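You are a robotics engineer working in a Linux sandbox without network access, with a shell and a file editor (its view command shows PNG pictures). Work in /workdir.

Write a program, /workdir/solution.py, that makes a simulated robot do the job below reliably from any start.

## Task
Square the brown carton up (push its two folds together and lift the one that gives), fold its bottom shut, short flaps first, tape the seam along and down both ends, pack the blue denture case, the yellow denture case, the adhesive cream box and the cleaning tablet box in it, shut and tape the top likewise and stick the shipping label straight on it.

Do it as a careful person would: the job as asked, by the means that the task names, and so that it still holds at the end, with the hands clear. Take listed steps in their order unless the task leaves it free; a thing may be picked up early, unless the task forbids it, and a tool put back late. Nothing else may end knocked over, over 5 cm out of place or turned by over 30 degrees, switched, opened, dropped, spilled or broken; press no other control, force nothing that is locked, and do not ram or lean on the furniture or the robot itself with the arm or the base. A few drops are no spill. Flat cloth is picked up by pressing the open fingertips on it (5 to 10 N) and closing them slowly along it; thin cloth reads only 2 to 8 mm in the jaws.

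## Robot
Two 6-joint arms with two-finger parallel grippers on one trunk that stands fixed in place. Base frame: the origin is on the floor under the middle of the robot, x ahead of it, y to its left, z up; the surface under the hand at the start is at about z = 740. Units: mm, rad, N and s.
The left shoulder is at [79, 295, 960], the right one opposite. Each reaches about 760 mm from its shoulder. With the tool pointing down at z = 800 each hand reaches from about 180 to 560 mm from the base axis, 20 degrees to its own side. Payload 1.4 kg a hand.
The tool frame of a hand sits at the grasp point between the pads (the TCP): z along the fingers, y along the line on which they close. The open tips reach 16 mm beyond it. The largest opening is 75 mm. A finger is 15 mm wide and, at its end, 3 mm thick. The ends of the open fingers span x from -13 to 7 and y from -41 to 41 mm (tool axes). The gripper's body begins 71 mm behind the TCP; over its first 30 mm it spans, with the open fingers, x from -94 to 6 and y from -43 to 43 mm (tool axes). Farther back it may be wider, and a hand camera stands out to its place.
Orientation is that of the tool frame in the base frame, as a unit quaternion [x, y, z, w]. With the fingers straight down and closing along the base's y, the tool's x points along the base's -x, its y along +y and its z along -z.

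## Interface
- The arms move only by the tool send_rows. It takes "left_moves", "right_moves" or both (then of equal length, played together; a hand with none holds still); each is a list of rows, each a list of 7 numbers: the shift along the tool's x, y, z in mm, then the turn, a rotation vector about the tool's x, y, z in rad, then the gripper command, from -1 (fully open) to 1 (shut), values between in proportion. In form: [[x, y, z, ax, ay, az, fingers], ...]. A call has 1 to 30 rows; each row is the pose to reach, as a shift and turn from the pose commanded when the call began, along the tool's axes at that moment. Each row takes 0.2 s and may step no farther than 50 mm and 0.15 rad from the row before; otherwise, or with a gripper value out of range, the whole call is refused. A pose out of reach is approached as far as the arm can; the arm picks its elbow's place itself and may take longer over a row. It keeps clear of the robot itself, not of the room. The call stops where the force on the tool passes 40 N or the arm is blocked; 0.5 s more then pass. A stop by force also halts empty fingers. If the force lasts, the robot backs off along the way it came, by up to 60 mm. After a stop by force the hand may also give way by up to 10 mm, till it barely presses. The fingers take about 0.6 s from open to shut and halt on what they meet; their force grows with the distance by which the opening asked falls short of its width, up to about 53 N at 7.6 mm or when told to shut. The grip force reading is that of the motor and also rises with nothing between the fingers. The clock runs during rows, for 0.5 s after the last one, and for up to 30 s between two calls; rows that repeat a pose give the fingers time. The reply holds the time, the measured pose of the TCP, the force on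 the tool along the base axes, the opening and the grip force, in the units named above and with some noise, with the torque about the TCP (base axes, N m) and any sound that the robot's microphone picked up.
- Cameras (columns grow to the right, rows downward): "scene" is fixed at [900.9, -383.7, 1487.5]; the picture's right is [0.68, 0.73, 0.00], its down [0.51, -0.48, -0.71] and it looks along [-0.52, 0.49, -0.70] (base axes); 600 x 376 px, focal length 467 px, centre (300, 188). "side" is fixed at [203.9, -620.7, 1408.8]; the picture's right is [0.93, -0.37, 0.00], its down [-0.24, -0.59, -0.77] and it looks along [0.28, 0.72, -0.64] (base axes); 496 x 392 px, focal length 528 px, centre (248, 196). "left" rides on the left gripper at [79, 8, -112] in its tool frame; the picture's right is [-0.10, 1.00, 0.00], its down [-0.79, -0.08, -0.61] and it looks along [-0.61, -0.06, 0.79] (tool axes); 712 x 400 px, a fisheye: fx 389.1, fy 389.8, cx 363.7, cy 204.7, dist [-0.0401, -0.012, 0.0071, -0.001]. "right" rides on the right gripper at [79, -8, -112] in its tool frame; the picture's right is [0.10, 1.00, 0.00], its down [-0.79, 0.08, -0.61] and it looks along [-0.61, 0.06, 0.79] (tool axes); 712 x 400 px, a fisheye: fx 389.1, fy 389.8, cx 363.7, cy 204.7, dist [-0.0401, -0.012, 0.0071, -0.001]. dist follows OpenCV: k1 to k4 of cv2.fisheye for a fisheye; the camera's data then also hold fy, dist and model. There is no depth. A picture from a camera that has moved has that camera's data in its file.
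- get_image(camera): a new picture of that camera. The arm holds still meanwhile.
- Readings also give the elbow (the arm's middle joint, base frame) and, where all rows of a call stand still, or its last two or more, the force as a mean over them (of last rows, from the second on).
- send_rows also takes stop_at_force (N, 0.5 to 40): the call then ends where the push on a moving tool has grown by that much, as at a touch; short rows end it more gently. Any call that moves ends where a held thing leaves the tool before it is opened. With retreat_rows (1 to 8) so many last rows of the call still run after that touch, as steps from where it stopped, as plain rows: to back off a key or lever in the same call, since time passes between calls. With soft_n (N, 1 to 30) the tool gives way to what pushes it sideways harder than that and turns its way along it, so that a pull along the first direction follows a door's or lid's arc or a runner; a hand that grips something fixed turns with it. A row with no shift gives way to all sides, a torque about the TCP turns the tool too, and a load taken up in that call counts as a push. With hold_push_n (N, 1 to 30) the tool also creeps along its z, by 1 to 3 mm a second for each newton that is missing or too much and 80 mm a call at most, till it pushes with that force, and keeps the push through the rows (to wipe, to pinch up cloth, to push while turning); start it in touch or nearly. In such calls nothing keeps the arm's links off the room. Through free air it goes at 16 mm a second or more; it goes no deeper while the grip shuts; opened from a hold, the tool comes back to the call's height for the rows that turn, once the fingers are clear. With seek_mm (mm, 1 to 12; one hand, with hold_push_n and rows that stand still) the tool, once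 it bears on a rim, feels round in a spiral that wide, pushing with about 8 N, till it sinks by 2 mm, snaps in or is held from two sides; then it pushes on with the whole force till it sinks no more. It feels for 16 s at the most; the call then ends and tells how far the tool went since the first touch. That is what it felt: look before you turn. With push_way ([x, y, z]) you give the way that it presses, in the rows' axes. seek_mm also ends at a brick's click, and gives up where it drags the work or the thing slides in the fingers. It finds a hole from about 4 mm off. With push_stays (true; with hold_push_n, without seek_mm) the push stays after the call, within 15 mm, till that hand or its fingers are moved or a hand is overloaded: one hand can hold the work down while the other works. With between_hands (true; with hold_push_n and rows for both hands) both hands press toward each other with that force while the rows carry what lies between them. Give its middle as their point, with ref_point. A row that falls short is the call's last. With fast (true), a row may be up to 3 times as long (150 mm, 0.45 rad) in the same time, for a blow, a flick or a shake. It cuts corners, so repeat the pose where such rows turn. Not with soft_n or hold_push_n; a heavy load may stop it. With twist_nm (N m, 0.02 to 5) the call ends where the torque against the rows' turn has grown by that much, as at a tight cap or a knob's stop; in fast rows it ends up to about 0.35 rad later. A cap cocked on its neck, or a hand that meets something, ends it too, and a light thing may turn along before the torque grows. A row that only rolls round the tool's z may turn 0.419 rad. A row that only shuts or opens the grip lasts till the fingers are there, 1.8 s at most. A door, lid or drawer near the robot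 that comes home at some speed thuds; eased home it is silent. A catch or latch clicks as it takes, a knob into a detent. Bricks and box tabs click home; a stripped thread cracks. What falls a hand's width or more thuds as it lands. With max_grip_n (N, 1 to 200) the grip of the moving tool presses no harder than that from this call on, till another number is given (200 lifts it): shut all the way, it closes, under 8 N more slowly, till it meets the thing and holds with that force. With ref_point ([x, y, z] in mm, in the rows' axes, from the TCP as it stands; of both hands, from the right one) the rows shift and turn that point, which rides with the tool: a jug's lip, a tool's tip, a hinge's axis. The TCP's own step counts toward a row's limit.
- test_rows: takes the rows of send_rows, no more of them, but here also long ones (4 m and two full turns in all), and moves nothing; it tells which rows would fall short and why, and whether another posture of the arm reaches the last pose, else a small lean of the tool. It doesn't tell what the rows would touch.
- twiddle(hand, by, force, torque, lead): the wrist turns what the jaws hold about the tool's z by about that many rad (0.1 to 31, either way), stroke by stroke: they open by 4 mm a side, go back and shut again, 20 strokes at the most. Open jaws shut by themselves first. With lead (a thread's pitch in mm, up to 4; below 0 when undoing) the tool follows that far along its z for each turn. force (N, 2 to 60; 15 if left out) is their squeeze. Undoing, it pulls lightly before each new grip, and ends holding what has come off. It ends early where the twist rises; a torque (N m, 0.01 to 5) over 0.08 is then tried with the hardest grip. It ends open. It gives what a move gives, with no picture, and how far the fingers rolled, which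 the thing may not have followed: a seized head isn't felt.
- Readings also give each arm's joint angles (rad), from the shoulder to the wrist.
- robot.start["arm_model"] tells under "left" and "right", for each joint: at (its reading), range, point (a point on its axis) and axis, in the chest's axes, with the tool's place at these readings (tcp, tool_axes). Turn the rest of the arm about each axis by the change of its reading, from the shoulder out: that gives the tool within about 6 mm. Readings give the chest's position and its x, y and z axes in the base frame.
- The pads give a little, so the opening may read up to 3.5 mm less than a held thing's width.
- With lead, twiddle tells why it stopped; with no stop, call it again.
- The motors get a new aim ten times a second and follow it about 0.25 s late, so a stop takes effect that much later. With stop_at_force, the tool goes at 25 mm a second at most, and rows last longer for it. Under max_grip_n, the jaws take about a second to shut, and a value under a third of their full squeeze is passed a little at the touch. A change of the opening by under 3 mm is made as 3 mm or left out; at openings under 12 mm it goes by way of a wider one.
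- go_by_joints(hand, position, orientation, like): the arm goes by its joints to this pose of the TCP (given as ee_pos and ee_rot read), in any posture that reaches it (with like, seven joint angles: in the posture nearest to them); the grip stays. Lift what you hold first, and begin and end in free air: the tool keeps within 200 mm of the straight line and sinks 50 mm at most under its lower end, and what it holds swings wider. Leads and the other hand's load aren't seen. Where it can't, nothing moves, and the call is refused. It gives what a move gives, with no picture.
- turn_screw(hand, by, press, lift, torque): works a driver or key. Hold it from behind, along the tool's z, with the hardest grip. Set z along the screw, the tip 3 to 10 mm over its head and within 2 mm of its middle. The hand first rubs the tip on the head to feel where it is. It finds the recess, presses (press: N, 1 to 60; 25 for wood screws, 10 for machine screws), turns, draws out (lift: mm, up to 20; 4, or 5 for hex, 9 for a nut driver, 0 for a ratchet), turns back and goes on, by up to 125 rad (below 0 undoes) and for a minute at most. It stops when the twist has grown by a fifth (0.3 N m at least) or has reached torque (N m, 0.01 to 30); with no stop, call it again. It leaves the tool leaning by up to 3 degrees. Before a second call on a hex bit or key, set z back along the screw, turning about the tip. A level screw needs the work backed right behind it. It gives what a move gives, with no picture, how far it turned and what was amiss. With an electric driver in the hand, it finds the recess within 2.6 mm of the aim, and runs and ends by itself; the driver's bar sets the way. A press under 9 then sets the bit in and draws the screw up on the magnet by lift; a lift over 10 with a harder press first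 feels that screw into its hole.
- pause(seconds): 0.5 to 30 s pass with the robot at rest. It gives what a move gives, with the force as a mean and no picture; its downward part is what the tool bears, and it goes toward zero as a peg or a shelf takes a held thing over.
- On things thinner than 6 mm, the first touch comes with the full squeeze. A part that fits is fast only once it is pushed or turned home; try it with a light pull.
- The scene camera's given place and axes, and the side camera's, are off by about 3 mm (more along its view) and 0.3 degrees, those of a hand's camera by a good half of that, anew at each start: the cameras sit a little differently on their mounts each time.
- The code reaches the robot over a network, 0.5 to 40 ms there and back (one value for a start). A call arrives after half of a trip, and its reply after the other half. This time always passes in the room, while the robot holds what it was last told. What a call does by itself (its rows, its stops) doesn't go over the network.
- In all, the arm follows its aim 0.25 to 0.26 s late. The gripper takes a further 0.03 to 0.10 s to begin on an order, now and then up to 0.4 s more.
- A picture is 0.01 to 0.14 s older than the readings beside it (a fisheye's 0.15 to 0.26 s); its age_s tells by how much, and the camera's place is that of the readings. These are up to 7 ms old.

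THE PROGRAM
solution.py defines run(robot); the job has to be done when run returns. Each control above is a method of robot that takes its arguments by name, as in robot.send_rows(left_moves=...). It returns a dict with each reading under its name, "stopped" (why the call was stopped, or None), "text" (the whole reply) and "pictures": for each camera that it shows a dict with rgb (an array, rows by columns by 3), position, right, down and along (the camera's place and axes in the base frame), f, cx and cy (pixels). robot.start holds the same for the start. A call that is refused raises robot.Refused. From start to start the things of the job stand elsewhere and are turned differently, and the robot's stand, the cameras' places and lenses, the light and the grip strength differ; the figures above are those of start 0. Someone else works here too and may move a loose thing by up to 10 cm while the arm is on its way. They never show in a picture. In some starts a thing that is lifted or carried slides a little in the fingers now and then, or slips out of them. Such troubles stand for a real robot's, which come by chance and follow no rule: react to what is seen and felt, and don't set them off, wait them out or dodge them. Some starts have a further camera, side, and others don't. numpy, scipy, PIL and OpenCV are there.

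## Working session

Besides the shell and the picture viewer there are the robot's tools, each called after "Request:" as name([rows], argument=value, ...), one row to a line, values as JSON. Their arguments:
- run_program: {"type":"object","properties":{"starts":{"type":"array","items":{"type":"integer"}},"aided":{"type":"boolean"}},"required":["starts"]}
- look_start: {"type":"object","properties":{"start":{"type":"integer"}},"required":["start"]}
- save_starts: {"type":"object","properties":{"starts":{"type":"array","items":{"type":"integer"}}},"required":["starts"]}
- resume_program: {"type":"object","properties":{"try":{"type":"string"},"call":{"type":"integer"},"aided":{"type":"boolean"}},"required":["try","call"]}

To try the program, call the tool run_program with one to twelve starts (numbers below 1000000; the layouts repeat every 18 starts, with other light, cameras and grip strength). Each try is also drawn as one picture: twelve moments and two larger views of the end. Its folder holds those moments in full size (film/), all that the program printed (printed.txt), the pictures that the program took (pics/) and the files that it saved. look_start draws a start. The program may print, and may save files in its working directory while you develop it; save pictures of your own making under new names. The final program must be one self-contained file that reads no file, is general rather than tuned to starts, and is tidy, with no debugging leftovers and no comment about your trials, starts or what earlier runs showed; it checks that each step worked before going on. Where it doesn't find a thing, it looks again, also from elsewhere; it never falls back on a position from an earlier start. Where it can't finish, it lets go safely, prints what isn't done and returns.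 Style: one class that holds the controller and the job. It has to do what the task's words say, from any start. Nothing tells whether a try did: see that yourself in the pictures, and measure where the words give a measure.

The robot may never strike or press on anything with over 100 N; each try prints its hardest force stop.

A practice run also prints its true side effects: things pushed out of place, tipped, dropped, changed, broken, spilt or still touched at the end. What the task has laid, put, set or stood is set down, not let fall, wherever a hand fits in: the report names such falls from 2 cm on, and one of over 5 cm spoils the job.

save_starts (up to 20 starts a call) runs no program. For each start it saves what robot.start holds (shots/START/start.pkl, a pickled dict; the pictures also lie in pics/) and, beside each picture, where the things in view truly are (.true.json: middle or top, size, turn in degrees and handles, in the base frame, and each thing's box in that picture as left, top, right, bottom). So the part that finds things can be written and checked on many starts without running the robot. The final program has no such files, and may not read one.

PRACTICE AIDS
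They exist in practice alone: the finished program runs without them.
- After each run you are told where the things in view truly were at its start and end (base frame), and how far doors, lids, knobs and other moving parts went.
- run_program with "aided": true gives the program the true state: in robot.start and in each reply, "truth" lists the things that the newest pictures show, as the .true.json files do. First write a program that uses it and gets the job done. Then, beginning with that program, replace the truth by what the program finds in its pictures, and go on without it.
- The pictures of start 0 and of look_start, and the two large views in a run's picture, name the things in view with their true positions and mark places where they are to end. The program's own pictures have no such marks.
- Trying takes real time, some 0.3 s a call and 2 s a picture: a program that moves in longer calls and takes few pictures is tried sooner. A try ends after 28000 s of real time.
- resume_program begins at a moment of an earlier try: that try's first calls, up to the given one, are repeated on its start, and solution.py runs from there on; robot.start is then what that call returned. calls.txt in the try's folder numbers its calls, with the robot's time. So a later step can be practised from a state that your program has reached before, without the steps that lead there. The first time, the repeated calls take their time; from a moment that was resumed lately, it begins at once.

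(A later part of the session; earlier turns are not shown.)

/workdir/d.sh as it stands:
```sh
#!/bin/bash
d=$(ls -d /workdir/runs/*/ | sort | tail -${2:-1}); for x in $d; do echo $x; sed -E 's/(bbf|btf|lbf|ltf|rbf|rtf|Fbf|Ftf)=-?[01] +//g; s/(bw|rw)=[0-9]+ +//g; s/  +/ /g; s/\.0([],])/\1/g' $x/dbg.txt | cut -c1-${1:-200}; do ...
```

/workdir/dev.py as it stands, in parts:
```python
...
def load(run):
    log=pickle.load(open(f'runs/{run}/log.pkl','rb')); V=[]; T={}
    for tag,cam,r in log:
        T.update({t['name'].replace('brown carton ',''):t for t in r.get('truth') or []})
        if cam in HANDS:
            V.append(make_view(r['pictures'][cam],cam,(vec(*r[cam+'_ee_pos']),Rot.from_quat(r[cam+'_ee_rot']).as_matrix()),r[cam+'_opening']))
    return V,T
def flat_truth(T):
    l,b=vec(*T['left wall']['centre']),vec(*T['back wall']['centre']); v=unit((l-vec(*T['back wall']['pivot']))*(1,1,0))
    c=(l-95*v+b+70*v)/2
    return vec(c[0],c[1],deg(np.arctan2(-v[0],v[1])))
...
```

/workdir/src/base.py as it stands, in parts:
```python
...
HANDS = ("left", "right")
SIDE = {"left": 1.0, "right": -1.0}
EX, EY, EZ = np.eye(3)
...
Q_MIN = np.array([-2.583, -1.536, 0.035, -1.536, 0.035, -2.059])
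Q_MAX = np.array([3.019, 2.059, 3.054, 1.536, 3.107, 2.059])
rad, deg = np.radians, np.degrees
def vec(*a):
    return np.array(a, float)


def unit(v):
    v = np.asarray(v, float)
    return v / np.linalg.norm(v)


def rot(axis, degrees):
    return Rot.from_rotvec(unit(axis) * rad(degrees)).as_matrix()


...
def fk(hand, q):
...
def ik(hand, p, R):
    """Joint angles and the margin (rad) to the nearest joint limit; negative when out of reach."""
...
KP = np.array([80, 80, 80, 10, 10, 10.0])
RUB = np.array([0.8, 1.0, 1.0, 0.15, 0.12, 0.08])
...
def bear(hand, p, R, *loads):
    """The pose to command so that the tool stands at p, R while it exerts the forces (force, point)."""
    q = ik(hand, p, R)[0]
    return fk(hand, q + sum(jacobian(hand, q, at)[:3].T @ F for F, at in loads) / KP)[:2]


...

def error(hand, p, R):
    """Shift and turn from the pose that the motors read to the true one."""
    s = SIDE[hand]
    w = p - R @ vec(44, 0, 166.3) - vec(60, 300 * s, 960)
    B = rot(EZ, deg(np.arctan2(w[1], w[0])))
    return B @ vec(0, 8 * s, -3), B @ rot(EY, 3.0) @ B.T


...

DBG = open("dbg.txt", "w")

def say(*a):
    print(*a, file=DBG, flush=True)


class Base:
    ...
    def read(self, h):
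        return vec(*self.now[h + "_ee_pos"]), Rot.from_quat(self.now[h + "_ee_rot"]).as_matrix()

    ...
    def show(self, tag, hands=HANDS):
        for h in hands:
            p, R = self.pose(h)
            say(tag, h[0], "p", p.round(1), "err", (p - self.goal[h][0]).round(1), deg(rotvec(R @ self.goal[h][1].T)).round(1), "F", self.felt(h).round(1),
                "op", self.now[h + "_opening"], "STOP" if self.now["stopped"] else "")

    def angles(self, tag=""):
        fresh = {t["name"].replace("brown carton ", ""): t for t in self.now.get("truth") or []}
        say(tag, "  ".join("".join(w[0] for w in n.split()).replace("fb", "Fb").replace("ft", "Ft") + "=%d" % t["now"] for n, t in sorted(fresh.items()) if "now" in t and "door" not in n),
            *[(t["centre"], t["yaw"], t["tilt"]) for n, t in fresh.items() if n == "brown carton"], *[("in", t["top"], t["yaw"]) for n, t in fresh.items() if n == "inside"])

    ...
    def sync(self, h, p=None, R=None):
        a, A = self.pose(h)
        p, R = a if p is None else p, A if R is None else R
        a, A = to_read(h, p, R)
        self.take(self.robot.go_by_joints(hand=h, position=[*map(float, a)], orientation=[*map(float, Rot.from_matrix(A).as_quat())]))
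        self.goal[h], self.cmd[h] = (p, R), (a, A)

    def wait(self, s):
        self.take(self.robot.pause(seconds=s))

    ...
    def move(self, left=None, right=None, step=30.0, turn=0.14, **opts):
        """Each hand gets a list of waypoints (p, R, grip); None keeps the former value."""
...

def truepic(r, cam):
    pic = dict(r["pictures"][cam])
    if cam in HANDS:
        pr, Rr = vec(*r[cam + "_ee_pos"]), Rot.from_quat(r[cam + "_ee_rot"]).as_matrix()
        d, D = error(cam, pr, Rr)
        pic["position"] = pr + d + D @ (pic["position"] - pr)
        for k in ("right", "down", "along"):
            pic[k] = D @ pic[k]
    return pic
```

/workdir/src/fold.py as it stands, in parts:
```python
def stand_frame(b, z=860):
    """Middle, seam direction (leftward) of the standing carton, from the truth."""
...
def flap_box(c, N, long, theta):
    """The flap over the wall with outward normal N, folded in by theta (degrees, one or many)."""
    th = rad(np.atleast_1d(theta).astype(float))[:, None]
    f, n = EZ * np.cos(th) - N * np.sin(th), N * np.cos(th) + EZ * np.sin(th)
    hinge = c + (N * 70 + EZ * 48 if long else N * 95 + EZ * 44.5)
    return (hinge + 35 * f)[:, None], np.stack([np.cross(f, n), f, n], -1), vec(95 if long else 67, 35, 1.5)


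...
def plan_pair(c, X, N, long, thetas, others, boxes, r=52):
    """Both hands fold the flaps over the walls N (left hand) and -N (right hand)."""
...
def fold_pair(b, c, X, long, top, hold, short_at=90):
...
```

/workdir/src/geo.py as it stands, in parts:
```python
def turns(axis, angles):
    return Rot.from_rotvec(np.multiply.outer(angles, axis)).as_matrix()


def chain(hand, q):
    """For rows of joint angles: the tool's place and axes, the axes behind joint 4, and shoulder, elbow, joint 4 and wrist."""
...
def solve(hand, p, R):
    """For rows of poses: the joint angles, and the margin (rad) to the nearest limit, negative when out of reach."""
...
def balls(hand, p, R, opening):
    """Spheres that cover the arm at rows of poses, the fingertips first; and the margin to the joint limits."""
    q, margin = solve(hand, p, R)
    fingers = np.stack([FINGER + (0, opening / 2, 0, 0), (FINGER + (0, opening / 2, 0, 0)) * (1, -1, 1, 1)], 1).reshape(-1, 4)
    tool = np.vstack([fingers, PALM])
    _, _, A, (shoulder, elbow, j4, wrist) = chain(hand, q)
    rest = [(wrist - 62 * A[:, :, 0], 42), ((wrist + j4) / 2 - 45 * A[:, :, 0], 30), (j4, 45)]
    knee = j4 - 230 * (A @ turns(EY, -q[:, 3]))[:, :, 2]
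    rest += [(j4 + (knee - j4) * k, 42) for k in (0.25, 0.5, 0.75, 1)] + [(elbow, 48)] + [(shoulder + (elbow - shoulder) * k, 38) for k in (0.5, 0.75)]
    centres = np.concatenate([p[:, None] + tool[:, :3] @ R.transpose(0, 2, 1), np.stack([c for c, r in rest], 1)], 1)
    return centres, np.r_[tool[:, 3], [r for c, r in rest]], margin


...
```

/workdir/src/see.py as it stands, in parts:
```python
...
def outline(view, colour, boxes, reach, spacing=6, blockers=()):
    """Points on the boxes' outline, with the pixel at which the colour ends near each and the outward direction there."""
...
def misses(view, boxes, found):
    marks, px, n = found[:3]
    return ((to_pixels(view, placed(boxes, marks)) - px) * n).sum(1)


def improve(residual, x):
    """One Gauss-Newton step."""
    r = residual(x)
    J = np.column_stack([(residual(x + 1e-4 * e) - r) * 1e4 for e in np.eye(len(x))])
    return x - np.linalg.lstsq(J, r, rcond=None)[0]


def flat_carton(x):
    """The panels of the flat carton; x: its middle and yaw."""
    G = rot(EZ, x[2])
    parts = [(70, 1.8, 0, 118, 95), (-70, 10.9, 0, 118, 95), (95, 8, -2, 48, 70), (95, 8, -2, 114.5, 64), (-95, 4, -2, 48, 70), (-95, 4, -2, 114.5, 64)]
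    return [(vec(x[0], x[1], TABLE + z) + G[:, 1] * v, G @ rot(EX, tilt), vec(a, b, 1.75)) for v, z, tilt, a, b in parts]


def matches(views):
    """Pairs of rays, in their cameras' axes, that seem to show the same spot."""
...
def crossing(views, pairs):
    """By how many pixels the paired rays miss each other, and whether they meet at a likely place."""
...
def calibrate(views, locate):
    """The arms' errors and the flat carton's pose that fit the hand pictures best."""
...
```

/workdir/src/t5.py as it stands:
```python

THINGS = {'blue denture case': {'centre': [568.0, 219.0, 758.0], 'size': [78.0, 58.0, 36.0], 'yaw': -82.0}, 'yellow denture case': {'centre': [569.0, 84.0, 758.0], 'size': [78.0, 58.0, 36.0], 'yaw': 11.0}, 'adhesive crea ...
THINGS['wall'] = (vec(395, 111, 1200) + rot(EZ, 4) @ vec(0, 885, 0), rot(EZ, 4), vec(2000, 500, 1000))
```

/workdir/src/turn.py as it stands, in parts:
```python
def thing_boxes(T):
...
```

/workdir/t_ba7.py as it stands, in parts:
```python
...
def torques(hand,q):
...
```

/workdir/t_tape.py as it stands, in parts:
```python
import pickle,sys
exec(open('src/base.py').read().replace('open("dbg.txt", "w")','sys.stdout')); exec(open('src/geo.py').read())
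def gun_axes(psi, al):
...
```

```bash
cd /workdir; cat > t_ba8.py <<'E'
from dev import *
exec(open('t_ba7.py').read().split('names=')[0].split('import *')[1])
for run in sys.argv[1:]:
    V,T=load(run); ct=flat_truth(T)
    st=pickle.load(open(f'shots/{run.split("start")[1]}/start.pkl','rb'))
    log=[l for l in pickle.load(open(f'runs/{run}/log.pkl','rb')) if l[1] in HANDS]
    e,c,m=calibrate(V,lambda V:ct+(5,-5,1))
    pairs=matches(V); miss,likely=crossing(V,pairs); pairs=pairs[likely&(abs(miss)<2.5)]
    w=1/np.sqrt(1+pairs[:,2]/15)
    found=[(v,outline(v,'brown',flat_carton(c),4,10)) for v in V]
    D={}
    for h in HANDS:
        own=[v for v in V if v['hand']==h]; q=np.array([v['q'] for v in own])
        D[h]=own,q,torques(h,q),np.array([ik(h,*l[0])[0] for l in log if l[1]==h])-q
    def tq_(h,q,tq,dq,e,S):
        return q+rad(e[:6]+vec(0,S[0],S[0],S[1],S[1],0)*tq+vec(0,0,0,1,1,0)*S[2]*np.tanh(tq/.05)+vec(S[3],0,0,0,0,0)*np.tanh(dq*KP/RUB*3))
    def aim2(E,S):
        for hand,e in zip(HANDS,E):
            own,q,tq,dq=D[hand]; turn=Rot.from_rotvec(rad(e[9:12])).as_matrix(); s=SIDE[hand]
            P,Rs=chain(hand,tq_(hand,q,tq,dq,e,S))[:2]
            o=vec(60,300*s,960); B=Rot.from_rotvec(rad([e[15],e[16],0])).as_matrix()
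            for v,p,R in zip(own,P,Rs):
                p=o+e[12:15]+B@(p-o); R=B@R
                v['eye'],v['axes']=p+R@(v['mount'][0]+e[6:9]),R@turn@v['mount'][1]
    print(run,len(pairs))
    for tilt in (0.01,2):
        x=np.r_[np.pad(e,((0,0),(0,5))).ravel(),np.zeros(4)]
        def parts(y):
            aim2(y[:34].reshape(2,17),y[34:]); B=flat_carton(ct)
            return crossing(V,pairs)[0],np.concatenate([misses(v,B,f) for v,f in found])
        for it in range(7):
            a,b=parts(x); wa=w/np.sqrt(1+(a/.7)**2); wb=.4/np.sqrt(1+(b/1.5)**2)
            def res(y):
                a,b=parts(y); return np.r_[a*wa*2,b*wb*2,y[:34]/np.tile([1.5]*6+[1.7]*3+[.17]*3+[20]*3+[tilt]*2,2),y[34:]/10]
            x=improve(res,x)
        a,b=parts(x)
        print('  %.3f %.3f'%(np.median(abs(a)),np.median(abs(b))),x[34:])
        for h,e_ in zip(HANDS,x[:34].reshape(2,17)):
            q0=ik(h,vec(*st[h+'_ee_pos']),Rot.from_quat(st[h+'_ee_rot']).as_matrix())[0]
            print('     ',e_.round(1).tolist(),'wrist-only at start',(fk(h,q0+rad(e_[:6])*(0,0,0,1,1,1))[0]-fk(h,q0)[0]).round(1))
E
(python3 t_ba8.py 034_start9 > v/a.txt &  python3 t_ba8.py 034_start5 034_start0; wait; cat v/a.txt)
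```

```text
034_start5 26529
  0.419 0.970 [ 0.02  0.35  0.13 -0.16]
      [-0.4, 0.5, -0.2, 3.7, -0.5, 0.9, 0.3, -0.6, 0.3, -0.1, -0.1, 0.0, 16.3, 0.7, 0.1, 0.0, 0.0] wrist-only at start [-15.2   1.8   3.2]
      [-0.1, 0.8, -0.7, 2.7, -0.5, 0.8, -2.3, -0.9, 0.1, 0.0, -0.1, 0.0, 13.8, -2.8, 1.3, -0.0, -0.0] wrist-only at start [-9.6  6.4  1.9]
  0.413 0.773 [ 0.03  0.37  0.13 -0.15]
      [-0.3, 0.4, -0.2, 3.7, -0.5, 0.9, -0.1, -0.6, 0.5, -0.1, -0.1, 0.0, 13.2, 1.1, -4.3, -0.0, -0.8] wrist-only at start [-15.1   1.8   3.2]
      [-0.1, 1.1, -0.7, 2.6, -0.6, 0.9, -2.7, -1.0, -0.0, -0.0, -0.0, 0.0, 10.2, -2.0, -3.5, -0.1, -1.2] wrist-only at start [-9.2  6.6  1.8]
034_start0 25096
  0.375 0.760 [ 0.04  0.4   0.1  -0.13]
      [0.7, -0.0, 0.1, 1.8, 2.2, -1.8, 1.5, 1.7, -2.7, -0.2, -0.1, -0.0, 10.6, -4.2, 1.4, -0.0, -0.0] wrist-only at start [-5.5  9.4  1.2]
      [-0.6, 0.1, -0.5, 2.9, -1.5, 0.8, -0.6, -1.7, -1.3, 0.2, -0.1, 0.0, 11.1, -3.0, -3.8, -0.0, -0.0] wrist-only at start [-12.3  -2.8   2.8]
  0.381 0.654 [ 0.04  0.39  0.11 -0.13]
      [0.7, 0.0, -0.0, 1.9, 2.2, -1.9, 1.2, 1.7, -2.8, -0.2, -0.1, -0.0, 9.6, -1.8, -2.8, -0.5, -0.4] wrist-only at start [-5.9  9.6  1.3]
      [-0.7, 0.3, -0.5, 2.9, -1.5, 0.8, -0.7, -1.6, -1.4, 0.2, -0.1, 0.0, 9.4, -1.2, -4.6, -0.2, -0.5] wrist-only at start [-12.4  -2.7   2.8]
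034_start9 30760
  0.334 0.753 [ 0.02  0.17  0.09 -0.14]
      [-0.2, 0.4, 0.0, 2.2, -0.0, -0.6, -0.2, 2.3, -1.9, -0.1, -0.2, -0.0, 11.9, -0.9, 0.9, 0.0, 0.0] wrist-only at start [-8.4  3.9  1.7]
      [0.2, 0.3, 0.2, -2.9, 0.1, -1.9, 0.6, -0.0, 1.6, -0.0, -0.1, -0.0, -7.1, -1.4, 5.8, -0.0, -0.0] wrist-only at start [10.6 -7.3 -1.5]
  0.314 0.608 [ 0.03  0.17  0.08 -0.14]
      [-0.2, 0.2, 0.1, 2.2, -0.1, -0.5, -0.5, 2.2, -1.6, -0.1, -0.2, -0.0, 9.7, -1.2, -3.9, 0.2, -0.6] wrist-only at start [-8.6  3.9  1.7]
      [0.2, 0.4, 0.2, -2.9, 0.0, -1.7, 0.4, 0.1, 1.5, -0.0, -0.1, -0.0, -10.0, -0.8, -0.6, -0.1, -1.0] wrist-only at start [10.7 -7.  -1.5]
```

```bash
cd /workdir; python3 - <<'E'
s=open('t_ba8.py').read()
s=s.replace("P,Rs=chain(hand,tq_(hand,q,tq,dq,e,S))[:2]","qq=tq_(hand,q,tq,dq,e,S); P,Rs,A,_=chain(hand,qq); B1=turns(EZ,-s*qq[:,0]); F={'base':np.eye(3),'j1':B1,'j2':B1@turns(EY,qq[:,1]),'j3':A@turns(EY,-qq[:,3]),'j4':A}[MODE]; P=P+F@e[12:15]")
s=s.replace("p=o+e[12:15]+B@(p-o)","p=o+B@(p-o)").replace("for tilt in (0.01,2):","for MODE,tilt in [(m,2) for m in ('base','j1','j2','j3','j4')]:").replace("print('  %.3f %.3f'%(","print(MODE,'  %.3f %.3f'%(")
s=s.replace("print('     ',e_.round(1).tolist(),'wrist-only at start',(fk(h,q0+rad(e_[:6])*(0,0,0,1,1,1))[0]-fk(h,q0)[0]).round(1))","print('     ',np.r_[e_[:6],e_[12:]].round(1).tolist())")
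open('t_ba9.py','w').write(s)
E
(python3 t_ba9.py 034_start9 > v/a.txt &  python3 t_ba9.py 034_start5; wait; cat v/a.txt)
```

```text
034_start5 26529
base   0.413 0.773 [ 0.03  0.37  0.13 -0.15]
      [-0.3, 0.4, -0.2, 3.7, -0.5, 0.9, 13.2, 1.1, -4.5, -0.0, -0.8]
      [-0.1, 1.1, -0.7, 2.6, -0.6, 0.9, 10.1, -2.0, -3.7, -0.1, -1.2]
j1   0.437 1.394 [ 0.02  0.46  0.13 -0.15]
      [-0.8, 0.4, 0.4, 3.2, -0.5, 0.8, 4.2, 0.9, -10.6, -0.2, -2.5]
      [-0.1, 1.5, -0.8, 2.5, -0.6, 0.8, 0.1, -2.4, -9.8, -0.4, -3.1]
j2   0.550 1.384 [-0.05  0.3   0.21 -0.12]
      [-0.9, 0.7, 0.6, 3.1, -0.6, 1.0, 4.9, 1.8, 2.6, 0.1, -1.4]
      [-0.2, 1.1, 0.9, 2.1, -0.6, 0.7, 8.1, -2.6, -0.1, -0.4, -2.3]
j3   0.546 1.276 [-0.02  0.41  0.16 -0.11]
      [-1.0, 1.0, 1.5, 1.7, -0.5, 0.6, -6.2, 1.2, 3.3, -0.3, -1.7]
      [-0.2, 2.2, 0.6, 0.7, -0.6, 0.8, -5.8, -2.9, -0.8, -0.5, -2.3]
j4   0.550 1.352 [-0.03  0.52  0.2  -0.12]
      [-0.9, 1.2, 0.3, 3.0, -0.6, 1.0, -4.2, 1.6, -0.4, -0.0, -1.8]
      [-0.2, 2.6, -0.7, 1.9, -0.6, 0.7, 0.2, -2.5, 2.1, -0.2, -2.6]
034_start9 30760
base   0.314 0.608 [ 0.03  0.17  0.08 -0.14]
      [-0.2, 0.2, 0.1, 2.2, -0.1, -0.5, 9.6, -1.2, -4.0, 0.2, -0.6]
      [0.2, 0.4, 0.2, -2.9, 0.0, -1.7, -10.0, -0.8, -0.4, -0.1, -1.0]
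j1   0.474 0.941 [ 0.02  0.19  0.12 -0.16]
      [-0.7, 0.6, 0.2, 2.0, -0.1, -0.7, 6.1, 0.7, -3.8, -0.3, -1.1]
      [0.8, 1.6, -0.7, -2.8, 0.0, -1.7, -9.3, 0.9, -2.8, -0.0, -1.3]
j2   0.488 2.561 [ 0.01  0.2   0.09 -0.15]
      [-1.3, 0.4, 0.3, 2.1, -0.0, -0.7, 3.2, -0.4, 2.9, 0.3, -0.5]
      [1.3, 1.1, 1.1, -3.9, 0.0, -1.8, 1.9, -0.1, -6.5, 0.8, -1.5]
j3   0.413 0.868 [ 0.02  0.05  0.12 -0.15]
      [-0.6, 0.7, 0.9, 1.1, -0.2, -0.5, -6.3, 1.4, 4.0, -0.1, -0.8]
      [0.8, 0.4, -1.1, -1.3, -0.0, -1.6, 8.2, 1.4, -2.2, -0.5, -0.9]
j4   0.487 2.685 [ 0.    0.13  0.09 -0.15]
      [-1.3, 1.0, -0.5, 2.2, -0.1, -0.6, -1.6, -0.2, -2.9, 0.5, -0.4]
      [1.2, 1.2, 1.0, -3.9, 0.1, -1.9, 3.8, 0.1, 3.9, 0.7, -1.3]
```

```bash
cd /workdir
python3 - <<'E'
s=open('src/base.py').read()
a=s.index('def error(hand'); b=s.index('DBG = open')
s=s[:a]+'''ERR = {"left": vec(-0.3, 0.4, -0.2, 3.7, -0.5, 0.9, -0.1, -0.6, 0.5, -0.1, -0.1, 0.0, 13.2, 1.1, -4.3, -0.8, 1),
       "right": vec(-0.1, 1.1, -0.7, 2.6, -0.6, 0.9, -2.7, -1.0, 0, 0, 0, 0, 10.2, -2.0, -3.5, -1.2, 1)}


def give(q, e):
    upper, fore, lean = np.cumsum(q[..., 1:4], -1).T
    swing = q[..., 4] - np.pi / 2
    wrist = np.array([np.sin(lean) * (0.69 + 0.62 * np.cos(swing)), 0.62 * np.sin(swing) * np.cos(lean)])
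    elbow = wrist[0] + 4.5 * np.sin(fore - 0.24)
    return rad(e[:6] + np.array([0 * lean, 0.03 * (elbow + 7.2 * np.sin(upper)), 0.03 * elbow, *e[16] * (0.37 * wrist + 0.12 * np.tanh(wrist / 0.05)), 0 * lean]).T)


def to_true(hand, p, R):
    q, e, o = ik(hand, p, R)[0], ERR[hand], vec(60, 0, 960)
    p, R, _ = fk(hand, q + give(q, e))
    B = rot(EY, e[15])
    return o + e[12:15] + B @ (p - o), B @ R


def to_read(hand, p, R):
    e, o = ERR[hand], vec(60, 0, 960)
    B = rot(EY, -e[15])
    q = ik(hand, o + B @ (p - o - e[12:15]), B @ R)[0]
    return fk(hand, q - give(q - rad(e[:6]), e))[:2]


'''+s[b:]
s=s[:s.index('def truepic')]
open('src/base.py','w').write(s)
g=open('src/geo.py').read()
g=g.replace("    q, margin = solve(hand, p, R)\n","    q, margin = solve(hand, p - ERR[hand][12:15], R)\n    q = q - rad(ERR[hand][:6])\n    margin = np.minimum(margin + 0.03, np.minimum(q - Q_MIN, Q_MAX - q).min(1))\n")
open('src/geo.py','w').write(g)
E
cat t_tape.py; cat fake.py f2.py
```

```text
import pickle,sys
exec(open('src/base.py').read().replace('open("dbg.txt", "w")','sys.stdout')); exec(open('src/geo.py').read())
def gun_axes(psi, al):
    d = rot(EZ, psi) @ EX; al=rad(np.asarray(al,float))[:,None]
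    a = -(d*np.cos(al)+EZ*np.sin(al)); b = -d*np.sin(al)+EZ*np.cos(al)
    return np.stack([a,b,np.cross(a,b)],-1)
def tool(P,psi,al,gam,ga,flip):
    G=gun_axes(psi,al)
    Rg=frame(-EZ*np.cos(rad(gam))+EX*np.sin(rad(gam)),EY*flip)
    return P+G@vec(ga-142,32,-9),G@Rg
def wall(y): return (vec(0,y+500,1200),np.eye(3),vec(2000,500,1000))
def sc(c,psi,gam,ga,flip,a1=75,a2=40):
    d=rot(EZ,psi)@EX
    P=c+np.array([-107*d-EZ*45,-107*d+EZ*12,EZ*12,107*d+EZ*12,107*d-EZ*45,135*d-EZ*70])
    al=[a1,a1,(a1+a2)/2,a2,a2,a2]
    p,R=tool(P,psi,al,gam,ga,flip)
    cs,r,m=balls('left',p,R,21)
    return min(deg(m.min()),min(box_gap(cs,r,B).min() for B in BODY+[wall(c[1]+370)])-10,(cs[...,2]-r).min()-TABLE-40)
if __name__=="__main__":
  for flip,psis,gams in ((-1,range(-10,61,5),(-15,-5,5,15)),(1,range(100,150,5),(20,30,40,50))):
    print('flip',flip)
    for x in (300,340,380,420,460,500):
        row=[]
        for y in (-80,-20,40,100,160,220,320):
            best=max((min(sc(vec(x,y,top),psi,gam,ga,flip) for top in (908,836)),psi,gam,ga) for psi in psis for gam in gams for ga in (-60,-110))
            row.append('%4d(%3d,%3d,%4d)'%best)
        print(x,' '.join(row))
"""Runs solution.py against an ideal robot, to see the plans' scores: fake.py run_dir call"""
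import sys, pickle, numpy as np
from scipy.spatial.transform import Rotation as Rot
class Fake:
    Refused = Exception
    def __init__(s, poses, truth=()):
        s.P = poses; s.truth = list(truth); s.start = s.reply()
    def reply(s):
        r = dict(stopped=None, text="", pictures={c: None for c in ("left", "right", "scene", "side")}, truth=s.truth)
        for h, (p, R) in s.P.items():
            r.update({h + "_ee_pos": list(p), h + "_ee_rot": list(Rot.from_matrix(R).as_quat()), h + "_opening": 20.0, h + "_contact_force": [0, 0, 0]})
        return r
    def send_rows(s, left_moves=None, right_moves=None, **k):
        for h, m in (("left", left_moves), ("right", right_moves)):
            if m:
                p, R = s.P[h]; s.P[h] = p + R @ m[-1][:3], R @ Rot.from_rotvec(m[-1][3:6]).as_matrix()
        return s.reply()
    def go_by_joints(s, hand, position, orientation, **k):
        s.P[hand] = np.array(position), Rot.from_quat(orientation).as_matrix(); return s.reply()
    def pause(s, **k): return s.reply()
    def get_image(s, **k): return s.reply()
if __name__ == "__main__":
    import solution as S
    S.DBG = sys.stdout
    S.Base.show = S.Base.angles = S.Base.dump = lambda *a, **k: None
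    if len(sys.argv) > 1:
        c = eval(sys.argv[1]); S.stand_frame = lambda b, z=860: (S.vec(c[0], c[1], z), S.rot(S.EZ, c[2]) @ S.EX)
    S.run(Fake({"left": (S.vec(330, 300, 1000), S.down()), "right": (S.vec(300, -250, 1000), S.down())}))
import sys,solution as S, fake, json
S.DBG=sys.stdout
S.Base.show = S.Base.angles = S.Base.dump = lambda *a, **k: None
T=json.load(open('shots/5/pics/000_scene.true.json'))
S.run(fake.Fake({"left": (S.vec(330, 300, 1000), S.down()), "right": (S.vec(300, -300, 1000), S.down(0,20))},T if isinstance(T,list) else T['things']))
```

```bash
cd /workdir; ls runs | tail -12; ls runs/033_start5 runs/033_start5/film; ./d.sh 160 1 | head -5; sed -E 's/(bbf|btf|lbf|ltf|rbf|rtf|Fbf|Ftf)=-?[01] +//g; s/(bw|rw)=[0-9]+ +//g; s/  +/ /g; s/\.0([],])/\1/g' runs/033_start5/dbg.txt | cut -c1-150
```

```text
025_start5
026_start5
027_start5
028_start5
029_start5
030_start5
031_start5
032_start5
033_start5
034_start0
034_start5
034_start9
runs/033_start5:
calls.txt
dbg.txt
film
film.png
log.pkl
moves.pkl
pics
printed.txt
solution.py

runs/033_start5/film:
00_190s.png
01_201s.png
02_215s.png
03_228s.png
04_245s.png
05_254s.png
06_273s.png
07_288s.png
08_293s.png
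09_308s.png
10_326s.png
11_326s.png
/workdir/runs/034_start9/
transit left -1 [20. 25. 31. 37. 43. 48. 54. 60. 66. 71. 77. 83. 85. 82. 74. 67. 60. 53. 46. 39. 32.]
right 109
transit right -6 [16. 24. 30. 35. 39. 42. 43. 44. 44. 44. 43. 41. 40. 38. 37. 36. 35. 35. 36. 37. 39.]
transit right -2 [37. 37. 36. 36. 36. 36. 36. 36. 36. 36. 37. 37. 38. 39. 39. 40. 40. 40. 40. 38. 37.]
[359. 91. 860.] [-0.03 1. -0. ]
transit left -1 [ 26. 31. 36. 41. 47. 52. 57. 63. 69. 74. 80. 86. 92. 98. 104. 109. 110. 111. 111. 112. 113.]
grip [ 75. -75. -0. -19. 26. 1. 2.] 9.967762220329151
transit right -4 [-5. 5. 9. 12. 13. 16. 19. 21. 23. 25. 28. 31. 33. 34. 35. 34. 33. 31. 29. 26. 22.]
gripped lbf=81 lw=87 rbf=74 ([287, 88, 859], -88, 90) ('in', [359, 90, 901], -88.0)
set lbf=81 lw=92 rbf=74 ([357, 136, 863], -152, 90) ('in', [389, 72, 905], -152.0)
transit left -5 [ 94. 103. 114. 124. 116. 106. 95. 85. 74. 63. 54. 47. 43. 40. 39. 39. 38. 36. 36. 35. 36.]
shorts down lbf=97 lw=92 rbf=90 ([358, 136, 863], -152, 90) ('in', [390, 72, 904], -152.0)
hold l p [386.6 99. 924.5] err [ 3. -0.8 10.7] [-0.6 -1.6 0.4] F [ 0.5 -0.9 -4.5] op 74.7 
roll bbf=20 lbf=98 lw=92 rbf=90 ([357, 136, 863], -153, 90) ('in', [388, 71, 905], -153.0)
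roll bbf=45 lbf=98 lw=92 rbf=90 ([357, 135, 863], -153, 90) ('in', [389, 70, 905], -153.0)
roll bbf=62 Fbf=-12 Ftf=-3 lbf=102 lw=92 rbf=93 ([355, 137, 864], -152, 87) ('in', [385, 74, 910], -152.0)
out bbf=62 Fbf=-12 lbf=88 lw=92 rbf=86 ([355, 138, 864], -152, 87) ('in', [385, 76, 910], -152.0)
second [ 34. -48. 17. 0. -0. 20.] 19.98416633365291
transit left -3 [ 2. 4. 7. 9. 11. 13. 16. 18. 21. 24. 27. 29. 30. 32. 34. 37. 39. 34. 27. 21. 17.]
0 bbf=62 Fbf=-12 lbf=88 lw=92 rbf=86 ([357, 135, 864], -153, 87) ('in', [386, 72, 910], -153.0)
1 bbf=62 Fbf=-12 lbf=88 lw=92 rbf=86 ([358, 134, 864], -154, 87) ('in', [386, 70, 910], -154.0)
2 bbf=62 Fbf=-13 lbf=88 lw=92 rbf=86 ([358, 134, 864], -153, 87) ('in', [386, 71, 910], -153.0)
3 bbf=62 Fbf=-13 lbf=88 lw=92 rbf=86 ([359, 133, 864], -154, 87) ('in', [387, 70, 910], -154.0)
4 bbf=62 Fbf=-13 lbf=88 lw=92 rbf=86 ([365, 124, 862], -156, 87) ('in', [392, 60, 909], -156.0)
5 bbf=62 Fbf=-13 lbf=88 lw=92 rbf=86 ([374, 110, 857], -158, 85) ('in', [398, 47, 905], -158.0)
6 bbf=62 Fbf=-13 lbf=88 lw=92 rbf=86 ([378, 103, 856], -160, 86) ('in', [401, 39, 903], -160.0)
7 bbf=62 Fbf=-12 lbf=88 lw=92 rbf=86 ([383, 99, 855], -163, 86) ('in', [403, 33, 901], -163.0)
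held l p [387.9 79.8 978.7] err [ 27.7 -10.1 75.3] [ -8.5 -12.8 -1.2] F [ 7.6 -12.1 -15.4] op 0.0 
held r p [350.4 -5. 938.5] err [ 7.9 -22.6 14.4] [ 6. -1.3 -7.8] F [-0.9 5.2 1.2] op 3.4 
 bbf=62 Fbf=-12 lbf=88 lw=92 rbf=86 ([383, 99, 855], -163, 86) ('in', [403, 33, 901], -163.0)
released bbf=35 Fbf=-2 Ftf=-7 lbf=86 lw=90 rbf=84 ([362, 138, 859], -154, 90) ('in', [393, 73, 901], -154.0)
[393. 73. 860.] [ 0.9 0.44 -0. ]
transit left -5 [ 5. 22. 27. 24. 30. 40. 50. 60. 69. 78. 86. 78. 69. 61. 54. 47. 40. 34. 28. 23. 18.]
at l p [363.9 369.8 767.1] err [ 2.9 -1. 5.1] [ 0. -0.6 -0. ] F [-0.1 0.2 -3.5] op 54.9 
shut l p [363.1 371.9 767.3] err [2. 1.1 5.3] [ 0.4 -0.4 0.1] F [ 0.1 -0.1 -3.7] op 21.9 
turned l p [464.3 314.6 776.2] err [-6. -4.4 -5.8] [-1.2 0.9 -0.4] F [-0.2 1.5 2.3] op 21.9 
[457.07 375.88 769. ] 81.0
{'name': 'red tape gun', 'centre': [458, 366, 769], 'size': [307, 125, 58], 'yaw': 82, 'tilt': 0, 'foot_top_z': [740, 798], 'handles': [[462, 271, 769
transit left -2 [18. 24. 28. 32. 35. 37. 38. 39. 39. 39. 38. 36. 34. 32. 30. 28. 26. 24. 22. 20. 18.]
at l p [508.7 306.9 804.4] err [44.2 2.4 42.4] [ -2.4 -10.1 2.4] F [ 1.3 2.9 -12. ] op 54.9 
shut l p [477. 302.4 769.7] err [12.5 -2.1 7.7] [-0.7 -2.6 0.1] F [-0.5 0.8 -2.1] op 0.0 
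up l p [466.6 312.7 824.8] err [ -4.7 -1.1 -11. ] [-0.5 1.3 -0. ] F [-0.8 -0.6 4.4] op 0.0 
{'name': 'red tape gun', 'centre': [446, 369, 769], 'size': [307, 125, 58], 'yaw': 73, 'tilt': 0, 'foot_top_z': [740, 798], 'handles': [[436, 274, 769
holder [-32.85 0.35] 5.430812674178878
transit right -10 [ 7. 22. 76. 82. 88. 94. 100. 107. 113. 118. 112. 101. 91. 78. 69. 60. 51. 40. 23. 12. 7.]
 bbf=35 lbf=87 lw=91 rbf=82 ([416, 79, 744], -173, 2)
held bbf=33 lbf=86 lw=91 rbf=82 ([416, 79, 742], -173, 1)
held r p [435.4 91.9 907.4] err [25.2 24.8 46.9] [ 7.4 -7.9 -0.1] F [-0.9 -0.4 -8.6] op 75.0 
```

```bash
cd /workdir; cat > e15.py <<'E'

def run(robot):
    b = Base(robot)
    b.truth.update(THINGS)
    b.sync("left"); b.sync("right")
    c, X = stand_frame(b); say(c, X)
    Y = np.cross(EZ, X)
    others = [flap_box(c, Y * s, True, 0) for s in (-1, 1)]
    thetas = np.linspace(-20, 140, 9)
    P = plan_pair(c, X, X, False, thetas, others, thing_boxes(b.truth))
    W = lambda k, f=0: {h: bear(h, P[h][0][k], P[h][1][k], (-EZ * f, P[h][0][k])) for h in HANDS}
    for k in range(2, 9):
        b.move(**W(k), step=8); b.angles(round(thetas[k]))
    for hold in (5, 30, 90, 180):
        b.move(**W(8, 3), step=8); b.show("held"); b.angles()
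        for _ in range(-(-hold // 30)):
            b.wait(min(hold, 30))
        b.angles("held %d" % hold)
        for k in (6, 4, 3):
            b.move(**W(k), step=12)
        b.angles("free")
        b.wait(30); b.angles("30s")
        if hold < 180:
            for k in (4, 6, 8):
                b.move(**W(k), step=12)
E
./b.sh src/geo.py src/sq.py src/turn.py src/fold.py src/flaps.py src/gun.py src/t5.py e15.py
```

```text
(no output)
```

Request:
resume_program(try="028_start5", call=79, aided=true)

```text
start 5: the program ran to its end; ended at 676 s after 51 calls; force stops 0; side effects: none; picture: runs/035_start5/film.png
truly, at the start (base frame, mm): blue denture case middle [568.0, 219.0, 758.0], turned -82.0 degrees; brown carton inside top [348.0, 178.0, 813.0], turned -86.0 degrees; yellow denture case middle [569.0, 84.0, 758.0], turned 11.0 degrees; adhesive cream box middle [366.0, -171.0, 752.0], turned 144.0 degrees; cleaning tablet box middle [573.0, -31.0, 757.0], turned -102.0 degrees; shipping label middle [530.0, -160.0, 815.0], turned -86.0 degrees; brown carton left bottom flap middle [308.0, 200.0, 748.0], turned to 0.0 degrees (shut 90.0, open 0.0); brown carton left wall middle [388.0, 206.0, 748.0], turned to 2.0 degrees (shut 90.0, open 0.0); brown carton front bottom flap middle [306.0, 175.0, 742.0], turned to 0.0 degrees (shut 90.0, open 0.0); brown carton left top flap middle [468.0, 211.0, 748.0], turned to 0.0 degrees (shut 90.0, open 0.0); brown carton front top flap middle [474.0, 187.0, 742.0], turned to 0.0 degrees (shut 90.0, open 0.0); brown carton back bottom flap middle [316.0, 35.0, 751.0], turned to 0.0 degrees (shut 90.0, open 0.0); brown carton back wall middle [400.0, 41.0, 751.0], turned to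 178.0 degrees (shut 90.0, open 0.0); red tape gun middle [418.0, 395.0, 769.0], turned 9.0 degrees; brown carton right bottom flap middle [322.0, 10.0, 744.0], turned to -0.0 degrees (shut 90.0, open 0.0); brown carton right wall middle [402.0, 16.0, 744.0], turned to 2.0 degrees (shut 90.0, open 0.0)
truly, at the end (base frame, mm): brown carton middle [287.0, 92.0, 859.0], turned -87.0 degrees; blue denture case middle [568.0, 219.0, 758.0], turned -82.0 degrees; brown carton inside top [359.0, 95.0, 901.0], turned -87.0 degrees; yellow denture case middle [569.0, 84.0, 758.0], turned 11.0 degrees; adhesive cream box middle [366.0, -171.0, 752.0], turned 144.0 degrees; cleaning tablet box middle [573.0, -31.0, 757.0], turned -102.0 degrees; shipping label middle [530.0, -160.0, 815.0], turned -86.0 degrees; brown carton left bottom flap middle [355.0, 154.0, 909.0], turned to 81.4 degrees (shut 90.0, open 0.0); brown carton right bottom flap middle [364.0, 30.0, 911.0], turned to 77.4 degrees (shut 90.0, open 0.0); brown carton front bottom flap middle [287.0, 92.0, 943.0], turned to -0.7 degrees (shut 90.0, open 0.0); brown carton left wall middle [355.0, 189.0, 859.0], turned to 87.2 degrees (shut 90.0, open 0.0); brown carton right wall middle [364.0, -5.0, 859.0], turned to 87.2 degrees (shut 90.0, open 0.0); brown carton back bottom flap middle [435.0, 92.0, 943.0], turned to -5.8 degrees (shut 90.0, open 0.0); brown carton back wall middle [431.0, 92.0, 859.0], turned to 92.8 degrees (shut 90.0, open 0.0); brown carton left top flap middle [355.0, 189.0, 779.0], turned to 0.0 degrees (shut 90.0, open 0.0); brown carton right top flap middle [364.0, -5.0, 779.0], turned to 0.0 degrees (shut 90.0, open 0.0)
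truly, parts that move: brown carton left bottom flap turns from 90 (shut) to 0 (open) degrees: 0 at the start, 0 to 132.9 on the way, 81.4 at the end; brown carton left wall turns from 90 (shut) to 0 (open) degrees: 2 at the start, 2 to 87.2 on the way, 87.2 at the end; brown carton front bottom flap turns from 90 (shut) to 0 (open) degrees: 0 at the start, -0.7 to 0 on the way, -0.7 at the end; brown carton left top flap turns from 90 (shut) to 0 (open) degrees: 0 at the start, 0 to 0 on the way, 0 at the end; brown carton front top flap turns from 90 (shut) to 0 (open) degrees: 0 at the start, 0 to 0 on the way, 0 at the end; brown carton back bottom flap turns from 90 (shut) to 0 (open) degrees: 0 at the start, -5.8 to 0 on the way, -5.8 at the end; brown carton back wall turns from 90 (shut) to 0 (open) degrees: 178 at the start, 92.8 to 178 on the way, 92.8 at the end; brown carton right bottom flap turns from 90 (shut) to 0 (open) degrees: -0 at the start, -0 to 128.5 on the way, 77.4 at the end
```

```bash
cd /workdir; ./d.sh 130
```

```text
/workdir/runs/035_start5/
[359. 91. 860.] [-0.03 1. -0. ]
pair [-10. -34. -84. 7. 14. 1. 31. 43. 9. -12. -28. 0. 9.] 7.66074970995876
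20 bbf=-5 lbf=81 lw=87 rbf=74 ([287, 88, 859], -88, 90) ('in', [359, 91, 901], -88.0)
40 bbf=-5 lbf=81 lw=87 rbf=74 ([287, 88, 859], -88, 90) ('in', [359, 91, 901], -88.0)
60 bbf=-5 lbf=81 lw=87 rbf=74 ([287, 88, 859], -88, 90) ('in', [359, 91, 901], -88.0)
80 bbf=-5 lbf=81 lw=87 rbf=77 ([288, 89, 859], -88, 90) ('in', [359, 92, 901], -88.0)
100 bbf=-5 lbf=92 lw=87 rbf=94 ([288, 89, 859], -88, 90) ('in', [359, 92, 901], -88.0)
120 bbf=-5 lbf=113 lw=87 rbf=107 ([288, 89, 859], -88, 90) ('in', [360, 92, 901], -88.0)
140 bbf=-5 lbf=127 lw=87 rbf=118 ([288, 89, 859], -88, 90) ('in', [360, 92, 901], -88.0)
held l p [350.1 147.9 885.6] err [ 5.1 -9.9 9.5] [-2.9 -1.4 -0.2] F [ 0.5 1.3 -4.6] op 0.0 
held r p [346.9 33.7 884.9] err [ 6.5 13.9 14.8] [ 3.9 -2.1 0.1] F [ 0.1 -1. -3.4] op 0.0 
 bbf=-5 lbf=132 lw=87 rbf=128 ([288, 89, 859], -88, 90) ('in', [360, 92, 901], -88.0)
held 5 bbf=-5 lbf=132 lw=87 rbf=128 ([288, 89, 859], -88, 90) ('in', [360, 92, 901], -88.0)
free bbf=-5 lbf=81 lw=87 rbf=77 ([288, 89, 859], -88, 90) ('in', [359, 92, 901], -88.0)
30s bbf=-5 lbf=81 lw=87 rbf=77 ([288, 89, 859], -88, 90) ('in', [359, 92, 901], -88.0)
held l p [350.5 148.2 885.3] err [ 5.5 -9.6 9.3] [-2.8 -1.6 -0.1] F [ 0.4 1.3 -4.5] op 0.0 
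held r p [348. 34.6 886.6] err [ 7.6 14.9 16.5] [ 4.4 -2.2 0.1] F [ 0.3 -1. -3.9] op 0.0 
 bbf=-5 lbf=132 lw=87 rbf=126 ([288, 90, 859], -87, 90) ('in', [360, 93, 901], -87.0)
held 30 bbf=-5 lbf=132 lw=87 rbf=126 ([288, 90, 859], -87, 90) ('in', [360, 93, 901], -87.0)
free bbf=-5 lbf=81 lw=87 rbf=77 ([288, 90, 859], -88, 90) ('in', [359, 93, 901], -88.0)
30s bbf=-5 lbf=81 lw=87 rbf=77 ([288, 90, 859], -88, 90) ('in', [359, 93, 901], -88.0)
held l p [350.2 148.3 885. ] err [ 5.2 -9.5 9. ] [-3. -1.5 -0.2] F [ 0.4 1.4 -4.3] op 0.0 
held r p [347.9 33.8 886. ] err [ 7.5 14.1 15.9] [ 4. -1.8 0.1] F [ 0.5 -0.7 -3.9] op 0.0 
 bbf=-5 lbf=132 lw=87 rbf=128 ([288, 90, 859], -88, 90) ('in', [360, 94, 901], -88.0)
held 90 bbf=-5 lbf=132 lw=87 rbf=128 ([288, 90, 859], -88, 90) ('in', [360, 94, 901], -88.0)
free bbf=-5 lbf=81 lw=87 rbf=77 ([287, 90, 859], -87, 90) ('in', [359, 94, 901], -87.0)
30s bbf=-5 lbf=81 lw=87 rbf=77 ([287, 90, 859], -87, 90) ('in', [359, 94, 901], -87.0)
held l p [350.4 148.9 885.7] err [ 5.4 -8.9 9.6] [-2.6 -1.5 -0.2] F [ 0.5 1. -4.8] op 0.0 
held r p [348.4 34.9 888.2] err [ 8. 15.2 18.2] [ 4.2 -2.2 -0. ] F [ 0.5 -0.4 -4.5] op 0.0 
 bbf=-5 lbf=131 lw=87 rbf=126 ([288, 92, 859], -87, 90) ('in', [360, 95, 901], -87.0)
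held 180 bbf=-5 lbf=131 lw=87 rbf=127 ([288, 92, 859], -87, 90) ('in', [360, 95, 901], -87.0)
free bbf=-5 lbf=81 lw=87 rbf=77 ([287, 92, 859], -87, 90) ('in', [359, 95, 901], -87.0)
30s bbf=-5 lbf=81 lw=87 rbf=77 ([287, 92, 859], -87, 90) ('in', [359, 95, 901], -87.0)
```

```bash
cd /workdir; cat > e15.py <<'E'

def run(robot):
    b = Base(robot)
    b.truth.update(THINGS)
    b.sync("left"); b.sync("right")
    c, X = stand_frame(b); say(c, X)
    Y = np.cross(EZ, X)
    others = [flap_box(c, Y * s, True, 0) for s in (-1, 1)]
    thetas = np.linspace(-20, 140, 9)
    P = plan_pair(c, X, X, False, thetas, others, thing_boxes(b.truth))
    W = lambda k, f=0: {h: bear(h, P[h][0][k], P[h][1][k], (-unit(EZ * 0.6 - X * SIDE[h] * 0.8) * f, P[h][0][k])) for h in HANDS}
    for k in range(2, 9):
        b.move(**W(k), step=8)
    for f in (2, 4, 7):
        b.move(**W(8, f), step=8); b.show("held"); b.angles()
        for k in (7, 6, 4, 3):
            b.move(**W(k), step=12)
        b.angles("free")
        for k in (4, 6, 8) if f < 7 else (1, 0):
            b.move(**W(k), step=12)
    for h in HANDS:
        b.move(**{h: (b.goal[h][0] + X * SIDE[h] * 60 + EZ * 20,)})
    fold_pair(b, c, X, True, 92, 2)
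E
./b.sh src/geo.py src/sq.py src/turn.py src/fold.py src/flaps.py src/gun.py src/t5.py e15.py
```

```text
(no output)
```

Request:
resume_program(try="028_start5", call=79, aided=true)

```text
start 5: the program ran to its end; ended at 311 s after 57 calls; force stops 0; side effects: none; picture: runs/036_start5/film.png
truly, at the start (base frame, mm): blue denture case middle [568.0, 219.0, 758.0], turned -82.0 degrees; brown carton inside top [348.0, 178.0, 813.0], turned -86.0 degrees; yellow denture case middle [569.0, 84.0, 758.0], turned 11.0 degrees; adhesive cream box middle [366.0, -171.0, 752.0], turned 144.0 degrees; cleaning tablet box middle [573.0, -31.0, 757.0], turned -102.0 degrees; shipping label middle [530.0, -160.0, 815.0], turned -86.0 degrees; brown carton left bottom flap middle [308.0, 200.0, 748.0], turned to 0.0 degrees (shut 90.0, open 0.0); brown carton left wall middle [388.0, 206.0, 748.0], turned to 2.0 degrees (shut 90.0, open 0.0); brown carton front bottom flap middle [306.0, 175.0, 742.0], turned to 0.0 degrees (shut 90.0, open 0.0); brown carton left top flap middle [468.0, 211.0, 748.0], turned to 0.0 degrees (shut 90.0, open 0.0); brown carton front top flap middle [474.0, 187.0, 742.0], turned to 0.0 degrees (shut 90.0, open 0.0); brown carton back bottom flap middle [316.0, 35.0, 751.0], turned to 0.0 degrees (shut 90.0, open 0.0); brown carton back wall middle [400.0, 41.0, 751.0], turned to 178.0 degrees (shut 90.0, open 0.0); red tape gun middle [418.0, 395.0, 769.0], turned 9.0 degrees; brown carton right bottom flap middle [322.0, 10.0, 744.0], turned to -0.0 degrees (shut 90.0, open 0.0); brown carton right wall middle [402.0, 16.0, 744.0], turned to 2.0 degrees (shut 90.0, open 0.0)
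truly, at the end (base frame, mm): brown carton middle [341.0, 83.0, 859.0], turned -81.0 degrees; blue denture case middle [568.0, 219.0, 758.0], turned -82.0 degrees; brown carton inside top [412.0, 95.0, 901.0], turned -81.0 degrees; yellow denture case middle [569.0, 84.0, 758.0], turned 11.0 degrees; adhesive cream box middle [366.0, -171.0, 752.0], turned 144.0 degrees; cleaning tablet box middle [573.0, -31.0, 757.0], turned -102.0 degrees; shipping label middle [530.0, -160.0, 815.0], turned -86.0 degrees; brown carton back bottom flap middle [465.0, 104.0, 938.0], turned to 29.9 degrees (shut 90.0, open 0.0); brown carton right bottom flap middle [422.0, 35.0, 907.0], turned to 84.1 degrees (shut 90.0, open 0.0); brown carton front bottom flap middle [342.0, 84.0, 943.0], turned to 2.3 degrees (shut 90.0, open 0.0); brown carton left bottom flap middle [402.0, 156.0, 905.0], turned to 87.2 degrees (shut 90.0, open 0.0); brown carton back wall middle [483.0, 107.0, 859.0], turned to 90.1 degrees (shut 90.0, open 0.0); brown carton right wall middle [428.0, 0.0, 859.0], turned to 89.9 degrees (shut 90.0, open 0.0); brown carton left wall middle [396.0, 191.0, 859.0], turned to 89.9 degrees (shut 90.0, open 0.0); brown carton back top flap middle [482.0, 107.0, 775.0], turned to 1.3 degrees (shut 90.0, open 0.0); brown carton right top flap middle [428.0, 0.0, 779.0], turned to 0.0 degrees (shut 90.0, open 0.0)
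truly, parts that move: brown carton left bottom flap turns from 90 (shut) to 0 (open) degrees: 0 at the start, 0 to 155.4 on the way, 87.2 at the end; brown carton left wall turns from 90 (shut) to 0 (open) degrees: 2 at the start, 2 to 91.4 on the way, 89.9 at the end; brown carton front bottom flap turns from 90 (shut) to 0 (open) degrees: 0 at the start, -0.7 to 16.1 on the way, 2.3 at the end; brown carton left top flap turns from 90 (shut) to 0 (open) degrees: 0 at the start, 0 to 0 on the way, 0 at the end; brown carton front top flap turns from 90 (shut) to 0 (open) degrees: 0 at the start, -1.8 to 1.1 on the way, -0.7 at the end; brown carton back bottom flap turns from 90 (shut) to 0 (open) degrees: 0 at the start, -6.4 to 42.1 on the way, 29.9 at the end; brown carton back wall turns from 90 (shut) to 0 (open) degrees: 178 at the start, 88.6 to 178 on the way, 90.1 at the end; brown carton right bottom flap turns from 90 (shut) to 0 (open) degrees: -0 at the start, -0 to 151.5 on the way, 84.1 at the end
```

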